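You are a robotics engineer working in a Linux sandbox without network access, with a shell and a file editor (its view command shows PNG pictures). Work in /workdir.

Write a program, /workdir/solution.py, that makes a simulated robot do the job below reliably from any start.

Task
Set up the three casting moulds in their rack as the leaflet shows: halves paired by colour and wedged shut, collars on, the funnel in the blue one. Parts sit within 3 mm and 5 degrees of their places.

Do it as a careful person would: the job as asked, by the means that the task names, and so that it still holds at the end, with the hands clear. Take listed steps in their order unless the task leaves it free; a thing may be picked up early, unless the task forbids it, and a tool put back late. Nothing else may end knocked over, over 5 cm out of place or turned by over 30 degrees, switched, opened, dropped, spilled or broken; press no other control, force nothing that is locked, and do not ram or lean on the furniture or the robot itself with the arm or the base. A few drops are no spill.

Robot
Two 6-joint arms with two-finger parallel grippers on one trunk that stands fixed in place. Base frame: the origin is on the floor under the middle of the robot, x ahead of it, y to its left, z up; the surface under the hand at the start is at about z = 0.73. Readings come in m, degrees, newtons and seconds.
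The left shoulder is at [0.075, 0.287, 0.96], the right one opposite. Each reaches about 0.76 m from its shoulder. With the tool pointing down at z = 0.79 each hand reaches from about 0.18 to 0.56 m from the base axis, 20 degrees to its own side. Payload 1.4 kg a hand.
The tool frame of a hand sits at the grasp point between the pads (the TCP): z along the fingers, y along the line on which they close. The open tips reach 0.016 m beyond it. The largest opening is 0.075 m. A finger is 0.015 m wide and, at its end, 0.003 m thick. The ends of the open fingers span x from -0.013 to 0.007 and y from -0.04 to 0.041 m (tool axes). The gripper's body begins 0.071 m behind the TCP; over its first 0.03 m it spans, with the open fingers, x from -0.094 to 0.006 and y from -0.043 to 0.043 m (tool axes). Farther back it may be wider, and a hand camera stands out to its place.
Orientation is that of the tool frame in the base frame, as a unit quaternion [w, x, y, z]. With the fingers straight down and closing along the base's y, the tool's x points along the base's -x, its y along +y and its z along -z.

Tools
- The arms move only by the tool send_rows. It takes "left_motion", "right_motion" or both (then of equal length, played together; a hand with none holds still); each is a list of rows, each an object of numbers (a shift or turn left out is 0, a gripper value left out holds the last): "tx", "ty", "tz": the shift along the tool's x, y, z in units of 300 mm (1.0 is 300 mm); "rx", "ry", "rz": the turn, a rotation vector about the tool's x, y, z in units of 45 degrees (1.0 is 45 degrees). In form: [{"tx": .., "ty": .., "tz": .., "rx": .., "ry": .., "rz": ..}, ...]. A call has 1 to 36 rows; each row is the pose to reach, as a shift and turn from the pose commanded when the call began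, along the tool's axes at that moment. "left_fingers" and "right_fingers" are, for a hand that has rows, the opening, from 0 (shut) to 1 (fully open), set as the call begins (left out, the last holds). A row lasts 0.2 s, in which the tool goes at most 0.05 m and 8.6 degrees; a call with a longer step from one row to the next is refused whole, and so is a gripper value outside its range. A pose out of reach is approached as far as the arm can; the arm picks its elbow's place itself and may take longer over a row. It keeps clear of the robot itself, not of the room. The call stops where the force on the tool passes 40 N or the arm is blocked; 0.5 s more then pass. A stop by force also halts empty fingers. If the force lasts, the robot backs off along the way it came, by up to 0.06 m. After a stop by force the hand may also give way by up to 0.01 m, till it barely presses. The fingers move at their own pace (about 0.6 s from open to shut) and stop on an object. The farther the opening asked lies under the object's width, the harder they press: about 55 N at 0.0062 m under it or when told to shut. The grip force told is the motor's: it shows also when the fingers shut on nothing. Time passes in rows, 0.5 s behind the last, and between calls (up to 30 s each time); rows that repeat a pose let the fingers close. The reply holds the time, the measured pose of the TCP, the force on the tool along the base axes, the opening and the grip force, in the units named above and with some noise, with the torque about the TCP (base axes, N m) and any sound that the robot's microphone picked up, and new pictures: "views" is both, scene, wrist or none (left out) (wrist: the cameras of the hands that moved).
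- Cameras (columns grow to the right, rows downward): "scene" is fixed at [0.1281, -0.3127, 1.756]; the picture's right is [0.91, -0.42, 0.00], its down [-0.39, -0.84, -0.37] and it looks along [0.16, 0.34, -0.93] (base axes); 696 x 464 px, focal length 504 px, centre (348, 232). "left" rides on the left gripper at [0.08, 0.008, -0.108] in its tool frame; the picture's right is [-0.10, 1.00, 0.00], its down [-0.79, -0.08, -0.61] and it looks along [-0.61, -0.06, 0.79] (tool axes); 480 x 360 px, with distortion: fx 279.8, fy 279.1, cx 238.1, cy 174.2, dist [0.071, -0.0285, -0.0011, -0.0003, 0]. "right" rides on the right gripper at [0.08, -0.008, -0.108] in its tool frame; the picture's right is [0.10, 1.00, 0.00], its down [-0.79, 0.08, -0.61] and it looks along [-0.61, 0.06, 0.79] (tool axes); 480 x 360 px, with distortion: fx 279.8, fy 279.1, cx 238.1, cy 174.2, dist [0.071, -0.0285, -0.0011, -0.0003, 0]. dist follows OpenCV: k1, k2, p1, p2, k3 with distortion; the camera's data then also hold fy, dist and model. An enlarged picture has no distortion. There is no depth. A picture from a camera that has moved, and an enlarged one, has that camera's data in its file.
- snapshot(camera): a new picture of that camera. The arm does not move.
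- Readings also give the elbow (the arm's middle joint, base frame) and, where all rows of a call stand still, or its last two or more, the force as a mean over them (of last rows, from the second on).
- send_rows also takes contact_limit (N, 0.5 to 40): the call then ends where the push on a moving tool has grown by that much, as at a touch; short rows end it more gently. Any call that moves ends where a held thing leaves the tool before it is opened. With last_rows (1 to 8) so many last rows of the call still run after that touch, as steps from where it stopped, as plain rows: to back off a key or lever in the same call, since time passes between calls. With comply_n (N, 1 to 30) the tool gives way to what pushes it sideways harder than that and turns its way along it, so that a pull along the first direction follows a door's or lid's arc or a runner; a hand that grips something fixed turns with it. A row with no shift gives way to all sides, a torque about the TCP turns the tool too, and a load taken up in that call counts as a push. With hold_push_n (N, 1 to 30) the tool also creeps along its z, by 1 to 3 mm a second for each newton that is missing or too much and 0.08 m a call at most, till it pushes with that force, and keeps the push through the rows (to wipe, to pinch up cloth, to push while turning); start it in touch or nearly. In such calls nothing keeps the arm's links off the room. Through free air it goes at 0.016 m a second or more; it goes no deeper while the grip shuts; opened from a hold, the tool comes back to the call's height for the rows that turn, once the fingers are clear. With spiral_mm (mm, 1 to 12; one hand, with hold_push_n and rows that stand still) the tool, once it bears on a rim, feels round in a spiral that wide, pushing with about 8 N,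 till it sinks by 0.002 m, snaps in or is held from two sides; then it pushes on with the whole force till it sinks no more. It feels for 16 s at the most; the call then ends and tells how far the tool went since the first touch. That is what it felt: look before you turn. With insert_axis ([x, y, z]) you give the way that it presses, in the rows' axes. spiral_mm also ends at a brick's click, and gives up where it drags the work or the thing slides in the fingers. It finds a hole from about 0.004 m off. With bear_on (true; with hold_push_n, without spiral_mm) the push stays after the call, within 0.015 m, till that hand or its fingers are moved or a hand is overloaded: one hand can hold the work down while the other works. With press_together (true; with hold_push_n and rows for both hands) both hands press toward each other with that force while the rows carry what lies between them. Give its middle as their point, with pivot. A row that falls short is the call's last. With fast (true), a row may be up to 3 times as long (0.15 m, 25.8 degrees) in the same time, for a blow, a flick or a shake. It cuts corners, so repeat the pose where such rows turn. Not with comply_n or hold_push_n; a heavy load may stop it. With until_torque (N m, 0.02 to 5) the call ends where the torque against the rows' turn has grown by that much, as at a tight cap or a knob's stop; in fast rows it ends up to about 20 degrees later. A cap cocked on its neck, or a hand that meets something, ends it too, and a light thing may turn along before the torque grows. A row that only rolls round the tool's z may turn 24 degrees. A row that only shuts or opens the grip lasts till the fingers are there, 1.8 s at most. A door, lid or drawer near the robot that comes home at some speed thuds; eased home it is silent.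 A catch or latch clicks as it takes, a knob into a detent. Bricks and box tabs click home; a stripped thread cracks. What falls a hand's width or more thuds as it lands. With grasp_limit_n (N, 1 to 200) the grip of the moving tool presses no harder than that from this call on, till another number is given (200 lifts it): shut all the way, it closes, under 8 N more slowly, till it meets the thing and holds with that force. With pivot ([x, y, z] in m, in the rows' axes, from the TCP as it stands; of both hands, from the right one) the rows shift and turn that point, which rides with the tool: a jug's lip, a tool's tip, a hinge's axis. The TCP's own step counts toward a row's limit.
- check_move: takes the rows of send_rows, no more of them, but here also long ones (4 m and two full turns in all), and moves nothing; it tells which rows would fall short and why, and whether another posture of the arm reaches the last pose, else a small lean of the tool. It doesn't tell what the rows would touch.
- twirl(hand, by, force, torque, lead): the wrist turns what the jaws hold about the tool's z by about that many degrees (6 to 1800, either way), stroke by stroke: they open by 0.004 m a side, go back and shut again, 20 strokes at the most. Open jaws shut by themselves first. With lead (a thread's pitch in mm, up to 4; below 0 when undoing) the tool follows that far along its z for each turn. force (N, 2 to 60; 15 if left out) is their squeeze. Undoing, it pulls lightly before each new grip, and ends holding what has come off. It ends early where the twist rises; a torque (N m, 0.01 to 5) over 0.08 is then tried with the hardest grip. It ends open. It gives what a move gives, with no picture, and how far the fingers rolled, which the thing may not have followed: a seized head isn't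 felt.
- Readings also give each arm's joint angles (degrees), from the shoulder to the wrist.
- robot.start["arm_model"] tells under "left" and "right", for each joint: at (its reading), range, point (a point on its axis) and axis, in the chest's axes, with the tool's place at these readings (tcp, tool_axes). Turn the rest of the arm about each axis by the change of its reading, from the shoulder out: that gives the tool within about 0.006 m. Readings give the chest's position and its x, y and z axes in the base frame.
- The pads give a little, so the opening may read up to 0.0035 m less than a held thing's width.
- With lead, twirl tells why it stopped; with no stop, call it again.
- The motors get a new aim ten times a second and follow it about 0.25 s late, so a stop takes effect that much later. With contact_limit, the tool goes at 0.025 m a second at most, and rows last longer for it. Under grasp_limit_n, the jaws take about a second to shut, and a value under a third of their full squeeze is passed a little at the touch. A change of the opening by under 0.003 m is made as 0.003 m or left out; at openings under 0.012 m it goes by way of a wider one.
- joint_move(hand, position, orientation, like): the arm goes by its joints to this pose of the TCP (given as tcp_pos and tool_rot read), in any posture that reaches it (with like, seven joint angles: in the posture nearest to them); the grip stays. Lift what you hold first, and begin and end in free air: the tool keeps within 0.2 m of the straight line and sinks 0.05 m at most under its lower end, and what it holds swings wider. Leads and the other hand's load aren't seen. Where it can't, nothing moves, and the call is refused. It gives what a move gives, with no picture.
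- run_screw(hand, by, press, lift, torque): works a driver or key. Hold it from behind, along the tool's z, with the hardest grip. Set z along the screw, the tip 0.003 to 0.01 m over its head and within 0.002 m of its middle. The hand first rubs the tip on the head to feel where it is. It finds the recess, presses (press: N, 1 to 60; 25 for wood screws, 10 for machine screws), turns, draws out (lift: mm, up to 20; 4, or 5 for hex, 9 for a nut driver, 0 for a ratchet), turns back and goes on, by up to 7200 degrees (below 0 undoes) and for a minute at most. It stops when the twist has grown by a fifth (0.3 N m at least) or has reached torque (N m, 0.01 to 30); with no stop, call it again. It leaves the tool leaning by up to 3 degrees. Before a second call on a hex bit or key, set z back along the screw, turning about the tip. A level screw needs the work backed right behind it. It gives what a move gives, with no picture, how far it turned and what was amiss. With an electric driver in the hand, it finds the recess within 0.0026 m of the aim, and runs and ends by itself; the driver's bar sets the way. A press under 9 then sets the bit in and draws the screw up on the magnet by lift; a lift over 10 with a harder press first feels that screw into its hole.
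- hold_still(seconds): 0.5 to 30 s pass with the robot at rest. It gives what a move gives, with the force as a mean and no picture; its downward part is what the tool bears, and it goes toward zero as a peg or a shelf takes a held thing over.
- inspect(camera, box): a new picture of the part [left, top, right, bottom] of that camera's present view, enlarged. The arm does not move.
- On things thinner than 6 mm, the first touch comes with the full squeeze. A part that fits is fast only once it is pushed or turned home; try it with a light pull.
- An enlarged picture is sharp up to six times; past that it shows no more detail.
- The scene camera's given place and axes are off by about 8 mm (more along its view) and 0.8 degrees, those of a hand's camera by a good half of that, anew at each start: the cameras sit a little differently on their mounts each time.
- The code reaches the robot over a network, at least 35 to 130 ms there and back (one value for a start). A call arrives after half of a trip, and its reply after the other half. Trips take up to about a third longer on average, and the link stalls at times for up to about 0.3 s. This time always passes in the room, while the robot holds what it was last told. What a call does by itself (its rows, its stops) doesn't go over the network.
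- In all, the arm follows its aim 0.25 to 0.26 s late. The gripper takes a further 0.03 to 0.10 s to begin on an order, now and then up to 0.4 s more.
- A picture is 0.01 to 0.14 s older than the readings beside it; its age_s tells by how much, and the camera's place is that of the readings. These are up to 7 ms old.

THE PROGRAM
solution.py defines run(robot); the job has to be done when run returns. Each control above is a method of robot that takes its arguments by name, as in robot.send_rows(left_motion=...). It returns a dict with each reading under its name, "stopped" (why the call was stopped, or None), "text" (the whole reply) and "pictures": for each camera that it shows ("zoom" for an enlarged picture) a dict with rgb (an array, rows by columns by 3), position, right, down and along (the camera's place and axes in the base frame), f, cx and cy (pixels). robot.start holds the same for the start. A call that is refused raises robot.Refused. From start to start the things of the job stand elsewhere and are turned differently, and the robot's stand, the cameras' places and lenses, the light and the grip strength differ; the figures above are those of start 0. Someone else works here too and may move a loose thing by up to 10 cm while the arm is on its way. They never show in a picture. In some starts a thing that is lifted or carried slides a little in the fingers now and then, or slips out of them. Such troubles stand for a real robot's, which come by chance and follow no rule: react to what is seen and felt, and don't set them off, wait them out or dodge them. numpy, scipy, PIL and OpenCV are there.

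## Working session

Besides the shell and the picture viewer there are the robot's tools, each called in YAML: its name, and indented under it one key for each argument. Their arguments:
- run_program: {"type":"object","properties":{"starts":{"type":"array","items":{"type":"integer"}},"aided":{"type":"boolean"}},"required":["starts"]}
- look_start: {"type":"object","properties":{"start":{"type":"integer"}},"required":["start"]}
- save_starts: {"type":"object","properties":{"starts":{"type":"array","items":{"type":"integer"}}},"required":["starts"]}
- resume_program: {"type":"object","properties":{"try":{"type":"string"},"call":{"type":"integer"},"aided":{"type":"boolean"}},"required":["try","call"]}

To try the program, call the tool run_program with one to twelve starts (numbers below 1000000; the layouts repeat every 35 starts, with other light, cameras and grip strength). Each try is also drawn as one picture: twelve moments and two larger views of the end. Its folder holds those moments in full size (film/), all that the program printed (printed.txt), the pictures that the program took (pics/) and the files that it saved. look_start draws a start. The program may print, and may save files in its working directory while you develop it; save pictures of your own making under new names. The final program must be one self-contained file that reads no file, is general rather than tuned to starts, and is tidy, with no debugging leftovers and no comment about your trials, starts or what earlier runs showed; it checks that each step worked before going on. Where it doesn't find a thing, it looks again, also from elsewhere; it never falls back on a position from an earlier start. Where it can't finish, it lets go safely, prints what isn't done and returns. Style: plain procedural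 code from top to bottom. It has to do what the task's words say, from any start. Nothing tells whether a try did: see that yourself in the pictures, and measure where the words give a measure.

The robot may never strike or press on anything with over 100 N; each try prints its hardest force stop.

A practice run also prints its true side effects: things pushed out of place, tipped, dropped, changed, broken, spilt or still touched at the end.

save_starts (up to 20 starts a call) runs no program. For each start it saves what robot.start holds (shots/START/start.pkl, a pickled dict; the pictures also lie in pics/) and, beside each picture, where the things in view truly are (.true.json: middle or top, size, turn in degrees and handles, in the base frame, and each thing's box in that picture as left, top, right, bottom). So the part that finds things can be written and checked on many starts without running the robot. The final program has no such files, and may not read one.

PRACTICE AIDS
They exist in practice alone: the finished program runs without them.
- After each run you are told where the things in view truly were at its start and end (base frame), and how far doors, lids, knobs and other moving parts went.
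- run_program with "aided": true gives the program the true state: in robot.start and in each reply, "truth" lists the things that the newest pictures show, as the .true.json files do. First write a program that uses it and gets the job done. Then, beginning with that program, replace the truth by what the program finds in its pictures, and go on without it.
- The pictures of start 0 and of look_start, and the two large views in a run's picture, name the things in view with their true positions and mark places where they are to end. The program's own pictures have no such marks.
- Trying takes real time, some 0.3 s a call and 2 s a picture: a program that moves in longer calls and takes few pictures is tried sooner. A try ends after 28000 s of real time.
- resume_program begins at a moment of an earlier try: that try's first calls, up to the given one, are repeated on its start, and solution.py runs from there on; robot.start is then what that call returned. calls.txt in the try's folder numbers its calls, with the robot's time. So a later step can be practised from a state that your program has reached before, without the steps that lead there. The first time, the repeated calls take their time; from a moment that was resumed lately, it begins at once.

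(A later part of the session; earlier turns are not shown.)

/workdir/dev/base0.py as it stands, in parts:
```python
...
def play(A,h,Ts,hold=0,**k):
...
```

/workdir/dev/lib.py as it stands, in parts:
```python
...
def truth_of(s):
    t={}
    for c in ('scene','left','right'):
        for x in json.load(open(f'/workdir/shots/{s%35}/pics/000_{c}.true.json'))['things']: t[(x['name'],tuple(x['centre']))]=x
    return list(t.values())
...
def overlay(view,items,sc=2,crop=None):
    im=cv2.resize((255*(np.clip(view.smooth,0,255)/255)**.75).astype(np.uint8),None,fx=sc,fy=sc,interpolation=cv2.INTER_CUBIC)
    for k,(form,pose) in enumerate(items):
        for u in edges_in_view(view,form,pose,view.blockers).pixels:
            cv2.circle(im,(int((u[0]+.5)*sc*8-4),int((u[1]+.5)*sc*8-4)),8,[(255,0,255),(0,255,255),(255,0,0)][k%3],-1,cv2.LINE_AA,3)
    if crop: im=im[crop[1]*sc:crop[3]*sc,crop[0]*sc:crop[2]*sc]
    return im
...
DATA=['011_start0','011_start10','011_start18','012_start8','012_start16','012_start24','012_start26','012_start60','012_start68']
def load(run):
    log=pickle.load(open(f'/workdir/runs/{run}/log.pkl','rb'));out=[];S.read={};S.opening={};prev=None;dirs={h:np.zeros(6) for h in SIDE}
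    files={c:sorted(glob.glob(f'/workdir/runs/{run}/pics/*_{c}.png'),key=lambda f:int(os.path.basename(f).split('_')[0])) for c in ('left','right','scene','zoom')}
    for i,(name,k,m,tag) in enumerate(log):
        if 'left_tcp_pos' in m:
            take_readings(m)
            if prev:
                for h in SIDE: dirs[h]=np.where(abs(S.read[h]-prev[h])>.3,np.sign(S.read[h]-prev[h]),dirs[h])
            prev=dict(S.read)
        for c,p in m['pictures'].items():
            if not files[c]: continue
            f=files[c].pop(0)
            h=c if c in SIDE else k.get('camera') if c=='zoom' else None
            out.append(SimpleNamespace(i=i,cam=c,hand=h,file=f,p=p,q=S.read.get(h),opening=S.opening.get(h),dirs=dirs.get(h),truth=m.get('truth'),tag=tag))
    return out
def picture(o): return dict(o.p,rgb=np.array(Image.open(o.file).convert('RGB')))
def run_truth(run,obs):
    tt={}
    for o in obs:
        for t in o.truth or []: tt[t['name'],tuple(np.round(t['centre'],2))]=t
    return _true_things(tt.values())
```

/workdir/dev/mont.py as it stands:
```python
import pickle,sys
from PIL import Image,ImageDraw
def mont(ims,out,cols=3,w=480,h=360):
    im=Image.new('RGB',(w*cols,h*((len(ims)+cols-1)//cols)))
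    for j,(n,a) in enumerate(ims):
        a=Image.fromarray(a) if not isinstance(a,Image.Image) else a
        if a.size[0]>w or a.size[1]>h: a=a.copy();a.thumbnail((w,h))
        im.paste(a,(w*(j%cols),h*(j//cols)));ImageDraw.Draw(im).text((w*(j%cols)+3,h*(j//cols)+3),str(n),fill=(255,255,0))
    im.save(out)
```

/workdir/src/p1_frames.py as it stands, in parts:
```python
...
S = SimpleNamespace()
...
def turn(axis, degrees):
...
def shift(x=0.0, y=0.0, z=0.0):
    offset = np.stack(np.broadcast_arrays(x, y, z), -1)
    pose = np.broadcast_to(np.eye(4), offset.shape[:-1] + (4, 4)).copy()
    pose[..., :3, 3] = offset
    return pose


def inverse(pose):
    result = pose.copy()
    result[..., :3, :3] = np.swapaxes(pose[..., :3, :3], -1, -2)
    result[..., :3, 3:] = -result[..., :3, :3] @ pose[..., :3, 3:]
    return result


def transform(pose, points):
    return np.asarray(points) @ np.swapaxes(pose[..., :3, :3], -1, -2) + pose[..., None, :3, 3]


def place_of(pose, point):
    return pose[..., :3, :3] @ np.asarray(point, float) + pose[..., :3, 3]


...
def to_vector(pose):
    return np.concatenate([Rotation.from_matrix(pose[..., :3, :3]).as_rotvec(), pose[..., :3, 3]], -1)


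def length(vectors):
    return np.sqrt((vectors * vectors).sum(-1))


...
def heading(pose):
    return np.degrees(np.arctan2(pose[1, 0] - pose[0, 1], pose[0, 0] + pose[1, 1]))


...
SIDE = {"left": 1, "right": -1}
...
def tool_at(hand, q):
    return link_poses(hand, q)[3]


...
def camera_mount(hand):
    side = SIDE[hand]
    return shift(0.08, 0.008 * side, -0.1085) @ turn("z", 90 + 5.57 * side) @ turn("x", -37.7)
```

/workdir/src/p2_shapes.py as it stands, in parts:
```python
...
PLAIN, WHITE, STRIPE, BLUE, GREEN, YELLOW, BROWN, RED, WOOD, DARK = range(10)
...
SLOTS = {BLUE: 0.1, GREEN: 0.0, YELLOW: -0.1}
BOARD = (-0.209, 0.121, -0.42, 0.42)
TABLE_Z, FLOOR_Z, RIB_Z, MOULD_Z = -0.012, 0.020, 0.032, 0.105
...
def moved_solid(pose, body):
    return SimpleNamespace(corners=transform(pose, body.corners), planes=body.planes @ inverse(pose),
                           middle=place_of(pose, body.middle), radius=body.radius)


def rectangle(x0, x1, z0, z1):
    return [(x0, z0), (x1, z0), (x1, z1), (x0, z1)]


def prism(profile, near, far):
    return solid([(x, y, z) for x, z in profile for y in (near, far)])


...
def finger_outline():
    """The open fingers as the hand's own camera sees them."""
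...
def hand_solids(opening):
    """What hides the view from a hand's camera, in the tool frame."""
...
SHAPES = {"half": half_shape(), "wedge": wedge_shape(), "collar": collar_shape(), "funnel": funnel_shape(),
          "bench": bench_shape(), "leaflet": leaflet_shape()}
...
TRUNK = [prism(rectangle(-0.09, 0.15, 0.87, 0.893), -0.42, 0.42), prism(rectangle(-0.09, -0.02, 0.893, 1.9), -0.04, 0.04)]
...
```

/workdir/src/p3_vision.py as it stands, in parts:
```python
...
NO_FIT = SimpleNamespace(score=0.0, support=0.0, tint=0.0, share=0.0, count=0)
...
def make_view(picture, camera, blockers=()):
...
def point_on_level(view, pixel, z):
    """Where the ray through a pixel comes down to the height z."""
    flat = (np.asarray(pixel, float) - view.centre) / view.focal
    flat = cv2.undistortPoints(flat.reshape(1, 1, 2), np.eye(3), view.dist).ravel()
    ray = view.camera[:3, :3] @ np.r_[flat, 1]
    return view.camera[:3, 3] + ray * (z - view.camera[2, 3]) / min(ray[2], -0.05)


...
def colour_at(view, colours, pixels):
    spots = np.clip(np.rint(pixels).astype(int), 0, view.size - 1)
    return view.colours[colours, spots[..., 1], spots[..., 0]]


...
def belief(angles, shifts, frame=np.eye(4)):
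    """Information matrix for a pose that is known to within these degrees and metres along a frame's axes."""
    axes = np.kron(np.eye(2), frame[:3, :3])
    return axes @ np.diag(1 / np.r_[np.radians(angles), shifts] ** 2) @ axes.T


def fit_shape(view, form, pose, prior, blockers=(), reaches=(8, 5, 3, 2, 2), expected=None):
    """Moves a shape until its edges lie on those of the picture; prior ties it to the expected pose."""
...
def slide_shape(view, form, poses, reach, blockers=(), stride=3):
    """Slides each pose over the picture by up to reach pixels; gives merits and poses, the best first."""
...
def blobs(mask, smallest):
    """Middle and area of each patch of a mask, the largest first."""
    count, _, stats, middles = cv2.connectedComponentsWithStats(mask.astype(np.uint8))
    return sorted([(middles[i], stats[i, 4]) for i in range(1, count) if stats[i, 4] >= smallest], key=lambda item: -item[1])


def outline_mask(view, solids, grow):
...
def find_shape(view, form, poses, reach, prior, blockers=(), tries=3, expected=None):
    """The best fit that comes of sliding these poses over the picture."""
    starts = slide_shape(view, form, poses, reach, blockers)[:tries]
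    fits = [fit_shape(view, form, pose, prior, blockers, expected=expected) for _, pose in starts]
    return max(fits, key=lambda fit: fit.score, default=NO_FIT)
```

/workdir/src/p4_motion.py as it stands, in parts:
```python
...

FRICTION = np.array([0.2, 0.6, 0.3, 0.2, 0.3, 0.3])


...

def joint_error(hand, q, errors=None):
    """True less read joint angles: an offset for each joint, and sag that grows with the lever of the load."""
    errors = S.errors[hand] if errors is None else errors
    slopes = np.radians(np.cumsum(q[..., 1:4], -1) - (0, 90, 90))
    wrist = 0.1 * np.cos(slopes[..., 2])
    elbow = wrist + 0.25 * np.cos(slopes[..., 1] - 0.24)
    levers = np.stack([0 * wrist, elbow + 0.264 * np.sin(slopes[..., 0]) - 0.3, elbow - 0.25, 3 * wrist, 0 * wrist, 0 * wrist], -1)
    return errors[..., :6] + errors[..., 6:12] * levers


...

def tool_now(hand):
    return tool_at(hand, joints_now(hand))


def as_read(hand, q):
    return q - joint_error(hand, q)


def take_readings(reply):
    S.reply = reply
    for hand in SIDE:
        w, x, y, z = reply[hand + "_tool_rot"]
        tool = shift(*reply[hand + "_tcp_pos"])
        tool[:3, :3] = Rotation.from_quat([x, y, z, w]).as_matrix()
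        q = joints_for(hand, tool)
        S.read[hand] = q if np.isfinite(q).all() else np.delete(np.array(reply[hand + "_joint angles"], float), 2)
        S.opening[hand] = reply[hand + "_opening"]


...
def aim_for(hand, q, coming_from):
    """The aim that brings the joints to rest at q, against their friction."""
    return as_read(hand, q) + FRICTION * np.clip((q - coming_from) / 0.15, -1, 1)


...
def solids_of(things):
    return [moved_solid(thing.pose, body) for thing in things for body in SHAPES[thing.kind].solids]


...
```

```bash
cd /workdir/src && python - <<'E'
s=open('p4_motion.py').read()
a=s.index('def joint_error');b=s.index('def tool_now')
s=s[:a]+'''def sag(q):
    """How far the links bend down at the joints, which grows with the lever of the gripper's weight."""
    slopes = np.radians(np.cumsum(q[..., 1:4], -1))
    wrist = 0.14 * np.sin(slopes[..., 2])
    elbow = wrist + 0.25 * np.sin(slopes[..., 1] - 0.24)
    shoulder = elbow + 0.264 * np.sin(slopes[..., 0])
    return np.stack([0 * wrist, 1.5 * (shoulder - 0.3), 1.5 * (elbow - 0.25), 2.5 * wrist, 0 * wrist, 0 * wrist], -1)


def joints_now(hand):
    return S.read[hand] + sag(S.read[hand]) + S.play[hand] + S.offset[hand]


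'''+s[b:]
s=s.replace("return q - joint_error(hand, q)","return q - sag(q) - S.offset[hand]")
s=s.replace("""        S.read[hand] = q if np.isfinite(q).all() else np.delete(np.array(reply[hand + "_joint angles"], float), 2)
""","""        q = q if np.isfinite(q).all() else np.delete(np.array(reply[hand + "_joint angles"], float), 2)
        S.play[hand] = np.clip(S.play.get(hand, 0) + S.read.get(hand, q) - q, -PLAY, PLAY)
        S.read[hand] = q
""")
s=s.replace("FRICTION = np.array([0.2, 0.6, 0.3, 0.2, 0.3, 0.3])","FRICTION = np.array([0.2, 0.6, 0.3, 0.2, 0.3, 0.3])\nPLAY = np.array([0.16, 0.04, 0.03, 0.04, 0.03, 0.05])")
s=s.replace("+ FRICTION * np.clip","+ (FRICTION + PLAY) * np.clip")
open('p4_motion.py','w').write(s)
E
cat > p5_seeing.py <<'E'


# ---------------------------------------------------------------- finding the bench, calibrating

def parts():
    return [thing for thing in S.things if thing.kind != "leaflet"]


def on_bench(pose):
    return inverse(S.bench.pose) @ pose


def middle_of(thing):
    return place_of(thing.pose, SHAPES[thing.kind].middle)


def hand_view(hand, picture):
    tool = tool_now(hand)
    own = [moved_solid(tool, body) for body in hand_solids(S.opening[hand])]
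    view = make_view(picture, tool @ S.mount[hand], own + TRUNK)
    view.hand, view.bench = hand, None
    return view


def calibrate_mount(hand, picture):
    """Finds where the camera sits on the hand from the outline of the open fingers."""
    nominal, fingers = camera_mount(hand), finger_outline()
    view = make_view(picture, nominal)
    starts = slide_shape(view, fingers, shift(*np.outer(nominal[:3, 2], np.arange(-0.014, 0.015, 0.002))), 33, stride=2)
    fits = [fit_shape(view, fingers, pose, belief([0.4] * 3, [0.005] * 3), reaches=(12, 8, 5, 3, 2, 2), expected=np.eye(4))
            for _, pose in starts[:6]]
    best = max(fits, key=lambda fit: fit.support, default=NO_FIT)
    if best.support > S.mount_support[hand]:
        S.mount[hand], S.mount_support[hand] = inverse(best.pose) @ nominal, best.support


def search_bench(view):
    """Looks for the rack anywhere in a picture, starting from pairs of its colour patches."""
    level = S.table + 0.012
    spots = [(y, point_on_level(view, pixel, level + 0.062)) for colour, y in SLOTS.items()
             for pixel, _ in blobs(view.colours[colour] > 0.6, 25)[:8]]
    poses = []
    for y1, first in spots:
        for y2, second in spots:
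            if y1 > y2 and abs(length(first - second) / (y1 - y2) - 1) < 0.15:
                yaw = np.degrees(np.arctan2(*(first - second)[1::-1])) - 90
                poses += [shift(*first) @ turn("z", yaw + extra) @ shift(0.047, -y1, -0.062) for extra in (-4, 0, 4)]
    if not poses:
        return NO_FIT
    return find_shape(view, SHAPES["bench"], np.array(poses), 24, belief([3] * 3, [0.015] * 3), tries=6)


def fit_bench(view):
    """The bench as it appears in a picture; the search is wide while the arm is not calibrated."""
    form, pose, blockers = SHAPES["bench"], S.bench.pose, solids_of(S.things)
    if sum(sighting.hand == view.hand for sighting in S.sightings) >= 3:
        fit = find_shape(view, form, pose[None], 9, belief([0.5] * 3, [0.003] * 3), blockers, expected=pose)
        if fit.support > 0.5 or fit.count < 200:
            return fit
    poses = np.array([shift(z=z) @ pose @ turn("z", yaw) for yaw in range(-4, 5, 2) for z in (-0.008, 0, 0.008)])
    return find_shape(view, form, poses, 48, belief([3] * 3, [0.015] * 3), blockers, expected=pose)


def calibration_misfit(x, bench):
    """Weighted errors of all sightings of the bench, for joint offsets x[:12] and a bench moved by x[12:]."""
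    middle, errors = SHAPES["bench"].middle, [x / np.repeat((2.5, 10, 0.05), (12, 1, 3))]
    bench = bench @ shift(*x[13:]) @ turn("z", x[12])
    for offset, hand in zip((x[:6], x[6:12]), SIDE):
        own = [sighting for sighting in S.sightings if sighting.hand == hand]
        if own:
            q, seen, weights = (np.array([getattr(sighting, name) for sighting in own]) for name in ("q", "bench", "weight"))
            seen = tool_at(hand, q + offset) @ S.mount[hand] @ seen
            error = np.c_[to_vector(seen @ inverse(bench))[:, :3], place_of(seen, middle) - place_of(bench, middle)]
            errors.append((weights @ error[..., None]).ravel())
    return np.concatenate(errors + [[(bench[2, 3] + TABLE_Z - S.table) / 0.004]])


def calibrate_arms(view, fit):
    """Adds a sighting of the bench, then refits the joint offsets and the place of the bench to all of them."""
    lever = np.eye(6)
    lever[3:, :3] = np.cross(np.eye(3), place_of(fit.pose, SHAPES["bench"].middle) - view.camera[:3, 3]).T
    spread = 4 * np.linalg.inv(fit.information) + lever @ np.linalg.inv(belief([0.15] * 3, [0.0008] * 3)) @ lever.T
    S.sightings.append(SimpleNamespace(hand=view.hand, q=joints_now(view.hand) - S.offset[view.hand],
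                                       bench=inverse(view.camera) @ fit.pose, weight=np.linalg.inv(np.linalg.cholesky(spread))))
    x = np.r_[S.offset["left"], S.offset["right"], np.zeros(4)]
    for _ in range(3):
        error = calibration_misfit(x, S.bench.pose)
        slope = np.array([calibration_misfit(x + step, S.bench.pose) - error for step in np.eye(16) * 1e-5]).T / 1e-5
        weight = 1 / (1 + (error / 3) ** 2) ** 0.5
        x = x - np.linalg.solve((slope.T * weight) @ slope, (slope.T * weight) @ error)
    S.offset = {"left": x[:6], "right": x[6:12]}
    moved = S.bench.pose @ shift(*x[13:]) @ turn("z", x[12]) @ inverse(S.bench.pose)
    for thing in [S.bench] + S.things:
        thing.pose = moved @ thing.pose


def take_view(hand, picture):
    """Turns a picture into a view; view.bench is the bench as it appears there, if it does."""
    view = hand_view(hand, picture)
    fit = fit_bench(view) if S.bench else search_bench(view)
    if fit.support > 0.5 and fit.tint > 0.6 and fit.count > (100 if S.bench else 200):
        if S.bench is None:
            S.bench = SimpleNamespace(kind="bench", pose=shift(*fit.pose[:2, 3], S.table - TABLE_Z) @ turn("z", heading(fit.pose)))
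        seen = inverse(view.camera) @ fit.pose
        calibrate_arms(view, fit)
        view = hand_view(hand, picture)
        view.bench = view.camera @ seen
    return view


# ---------------------------------------------------------------- finding the parts

def resting(view, form, pose):
    """The pose moved along its line of sight until it rests on the board or on the table."""
    sight = place_of(pose, form.middle) - view.camera[:3, 3]
    for level in (0.0, TABLE_Z):
        drop = S.bench.pose[2, 3] + level - transform(pose, form.corners)[:, 2].min()
        moved = shift(*sight * drop / min(sight[2], -0.02)) @ pose
        x, y, _ = place_of(on_bench(moved), form.middle)
        if BOARD[0] < x < BOARD[1] and BOARD[2] < y < BOARD[3]:
            break
    return moved


def fit_part(view, kind, starts, blockers):
    """The best fit of a part that rests as in one of these poses, or that plainly leans instead."""
    form = SHAPES[kind]
    level, free = belief((1, 1, 20), (0.02, 0.02, 0.002)), belief([15] * 3, [0.015] * 3)
    fits = [fit_shape(view, form, resting(view, form, pose), level, blockers) for pose in starts]
    best = max(fits, key=lambda fit: fit.score * min(1, fit.count / 50), default=NO_FIT)
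    if best.score < 0.72:
        leaning = max([fit_shape(view, form, pose, free, blockers, (10, 8, 5, 5, 3, 2, 2)) for pose in starts],
                      key=lambda fit: fit.score * min(1, fit.count / 50), default=NO_FIT)
        if leaning.score > best.score + 0.13:
            return leaning
    return best


def search_part(view, kind, pixel, blockers):
    """Tries every way in which a part can lie near a pixel."""
    form, poses = SHAPES[kind], []
    for rest in form.rests:
        height = place_of(rest, form.middle)[2]
        spot = point_on_level(view, pixel, S.bench.pose[2, 3] + 1.5 * height)
        yaws = [0] if form.axial and abs(rest[2, 2]) > 0.99 else np.arange(0, 360, 12)
        poses += list(shift(*spot[:2], S.bench.pose[2, 3]) @ turn("z", yaws) @ rest)
    scale = view.focal[0] / length(spot - view.camera[:3, 3])
    reach = int(0.8 * length(form.corners - form.middle).max() * scale)
    starts = slide_shape(view, form, np.array(poses), reach, blockers, max(2, round(2.5e-3 * scale)))
    return fit_part(view, kind, [pose for _, pose in starts[:5]], blockers)


def stripe_colour(view, fit):
    inside = (fit.seen.colours[:, 0] == STRIPE) & (fit.seen.signs[:, 0] > 0)
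    pixels = fit.seen.pixels[inside] + 2 * fit.seen.normals[inside]
    votes = {colour: colour_at(view, colour, pixels).sum() for colour in SLOTS}
    colour = max(votes, key=votes.get)
    return colour if votes[colour] > max(6, 0.4 * len(pixels)) else None


def clues(view):
    """Masks of the pixels that may belong to a part, with the kinds of part that they suggest."""
    palest = view.smooth.min(-1)
    width = int(0.075 * view.focal[0] / (view.camera[2, 3] - S.table)) | 1
    ground = cv2.morphologyEx(palest, cv2.MORPH_OPEN, np.ones((width, width)))
    return [(view.colours[STRIPE] > 0.6, ["half"]), (view.colours[RED] > 0.6, ["funnel", "wedge"]),
            (view.colours[BROWN] > 0.6, ["wedge"]), ((view.colours[WHITE] > 0.5) & (palest > 1.22 * ground + 8), ["collar", "half"])]


def find_new_parts(view):
    """Explains the coloured patches that no known thing accounts for."""
    patches = [prism(rectangle(-0.056, -0.04, 0.031, 0.062), y - 0.025, y + 0.025) for y in SLOTS.values()]
    known = outline_mask(view, view.blockers + solids_of(S.things) + [moved_solid(S.bench.pose, body) for body in patches], 3)
    for mask, kinds in clues(view):
        for pixel, area in blobs(cv2.erode((mask & ~known).astype(np.uint8), np.ones((2, 2))), 12)[:10]:
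            spot = point_on_level(view, pixel, S.bench.pose[2, 3] + 0.03)
            x, y, _ = place_of(inverse(S.bench.pose), spot)
            size = np.sqrt(area) * length(spot - view.camera[:3, 3]) / view.focal[0]
            if known[int(pixel[1]), int(pixel[0])] or not (-0.3 < x < 0.32 and abs(y) < 0.56 and 0.006 < size < 0.12):
                continue
            blockers = solids_of([S.bench] + S.things)
            fit, kind = max([(search_part(view, kind, pixel, blockers), kind) for kind in kinds], key=lambda item: item[0].score)
            S.cands.append((kind, fit, pixel))  # dbg
            if fit.score > 0.55 and fit.share > 0.5:
                thing = SimpleNamespace(kind=kind, pose=fit.pose, colour=stripe_colour(view, fit), fit=fit)
                S.things.append(thing)
                known |= outline_mask(view, solids_of([thing]), 3)
E
cd /workdir && cat >> dev/lib.py <<'E'
def reset():
    S.__dict__.clear();S.read={};S.play={};S.opening={};S.offset={h:np.zeros(6) for h in SIDE};S.mount={h:camera_mount(h) for h in SIDE};S.mount_support={h:0 for h in SIDE};S.sightings=[];S.bench=None;S.things=[];S.table=.73;S.cands=[];S.random=np.random.RandomState(0)
def at(o): S.read[o.hand]=o.q;S.opening[o.hand]=o.opening;S.play[o.hand]=-PLAY*o.dirs
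E
sed -i 's/S.read={};S.opening={};prev=None/S.read={};S.play={};S.opening={};prev=None/' dev/lib.py
cat > tmp/c4.py <<'E'
exec(open('dev/lib.py').read())
ims=[]
for run in DATA:
    obs=[o for o in load(run) if o.cam in SIDE];th=run_truth(run,obs);B=[t for t in th if t.kind=='bench'][0].pose;reset();t0=time.time();msg=''
    for o in obs[:4]: calibrate_mount(o.hand,picture(o));msg+='%.2f '%S.mount_support[o.hand]
    for o in obs:
        at(o);v=take_view(o.hand,picture(o));msg+='-' if v.bench is None else '%d'%min(9,1000*length(to_vector(inverse(v.bench)@S.bench.pose)[3:]))
    print(run,msg,(to_vector(inverse(B)@S.bench.pose)*[57,57,57,1e3,1e3,1e3]).round(1),round(time.time()-t0,1))
    pickle.dump((dict(S.__dict__),obs,th),open(f'tmp/st_{run}.pkl','wb'))
    L=[t for t in th if t.kind=='leaflet']
    if L:
        for o in obs[2:4]: at(o);ims.append((run,overlay(hand_view(o.hand,picture(o)),[(SHAPES['leaflet'],S.bench.pose@inverse(B)@L[0].pose)],1)))
mont(ims[:6],'tmp/a.png')
E
python tmp/c4.py
```

```text
011_start0 0.94 0.83 0.93 0.94 000020--11--110101022002-200-3--01111229-- [ 0.   0.  -1.  -2.2 -4.8 -0.5] 4.3
011_start10 0.93 0.94 0.94 0.93 0000-2-121213--11111111-111---02202111249 [ 0.   0.  -0.2  3.2 -1.1  0.8] 3.8
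011_start18 0.91 0.79 0.81 0.91 0000001-0011120000-03-12221110150 [ 0.   0.  -0.1 -2.7 -1.1 -2.5] 3.3
012_start8 0.92 0.93 0.93 0.92 000101---0-1-201111211-2421---1231121114 [ 0.   0.   0.4  5.   3.9 -0.9] 3.7
012_start16 0.87 0.92 0.92 0.87 0000----0-2-011001010101-011-113120100023 [ 0.   0.   0.6 -9.2  1.   0.5] 3.6
012_start24 0.84 0.91 0.92 0.86 -000-0--1-1101011110101--1-13-112022 [ 0.   0.  -0.4  2.6 -2.9 -2.2] 3.3
012_start26 0.91 0.82 0.83 0.91 0-0122-111-20-10100212-1--1-4112102111 [ 0.   0.   0.5  4.5  7.5 -1.3] 3.5
012_start60 0.88 0.88 0.92 0.90 00021----1311322111221-13-1---21221112029 [ 0.   0.   2.3  0.8 12.7 -2.2] 3.8
012_start68 0.89 0.92 0.92 0.89 00011--10-51-1112110--2-1--21-2-0111001 [ 0.   0.   0.1 -5.1  0.2  0.2] 3.3
```

View /workdir/tmp/a.png

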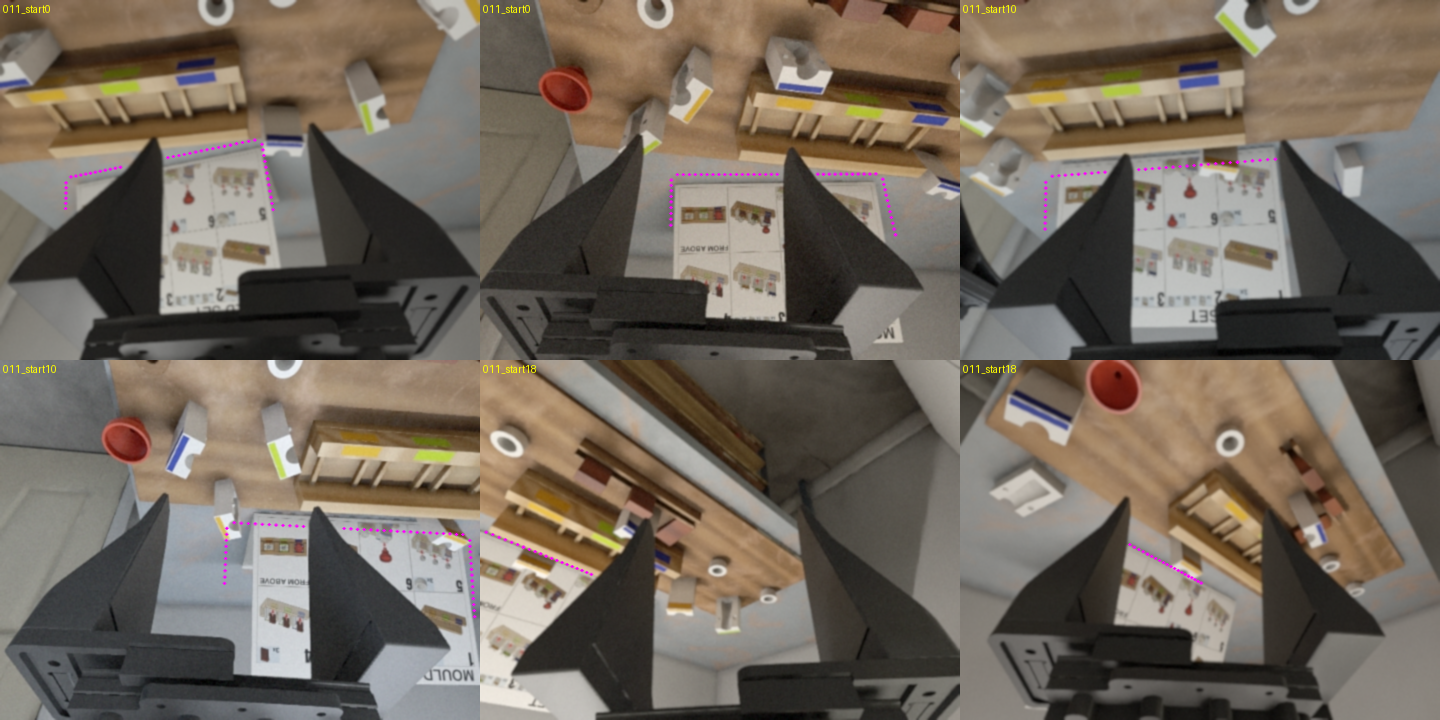

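```bash
cd /workdir && python - <<'E'
exec(open('dev/lib.py').read())
import collections
c=collections.defaultdict(set)
for s in range(35):
    for t in truth_of(s): c[t['name']].add((tuple(t['size']),))
for k,v in c.items(): print(k,v)
for r in DATA: print(r,len(glob.glob(f'runs/{r}/pics/*.png')),sum(len(l[2]['pictures']) for l in pickle.load(open(f'runs/{r}/log.pkl','rb'))))
E
ls runs/011_start0/pics/*.png | tail -5
python - <<'E'
exec(open('/workdir/dev/mont.py').read())
mont([(s,Image.open(f'/workdir/shots/{s}/pics/000_scene.png')) for s in (10,6,20,31)],'/workdir/tmp/a.png',2,696,464)
E
```

```text
blue-striped mould half {((0.058, 0.031, 0.085),)}
wooden wedge {((0.04, 0.018, 0.07),)}
pouring collar {((0.039, 0.039, 0.026),)}
green-striped mould half {((0.058, 0.031, 0.085),)}
yellow-striped mould half {((0.058, 0.031, 0.085),)}
slip funnel {((0.056, 0.056, 0.06),)}
casting rack {((0.31, 0.112, 0.07),)}
casting mould board {((0.84, 0.33, 0.036),)}
casting mould leaflet {((0.42, 0.193, 0.265),)}
tall kiln prop {((0.025, 0.025, 0.095),)}
011_start0 44 44
011_start10 43 43
011_start18 35 35
012_start8 42 42
012_start16 43 43
012_start24 38 38
012_start26 40 40
012_start60 43 43
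012_start68 41 41
runs/011_start0/pics/091_right.png
runs/011_start0/pics/093_right.png
runs/011_start0/pics/095_right.png
runs/011_start0/pics/098_right.png
runs/011_start0/pics/100_right.png
```

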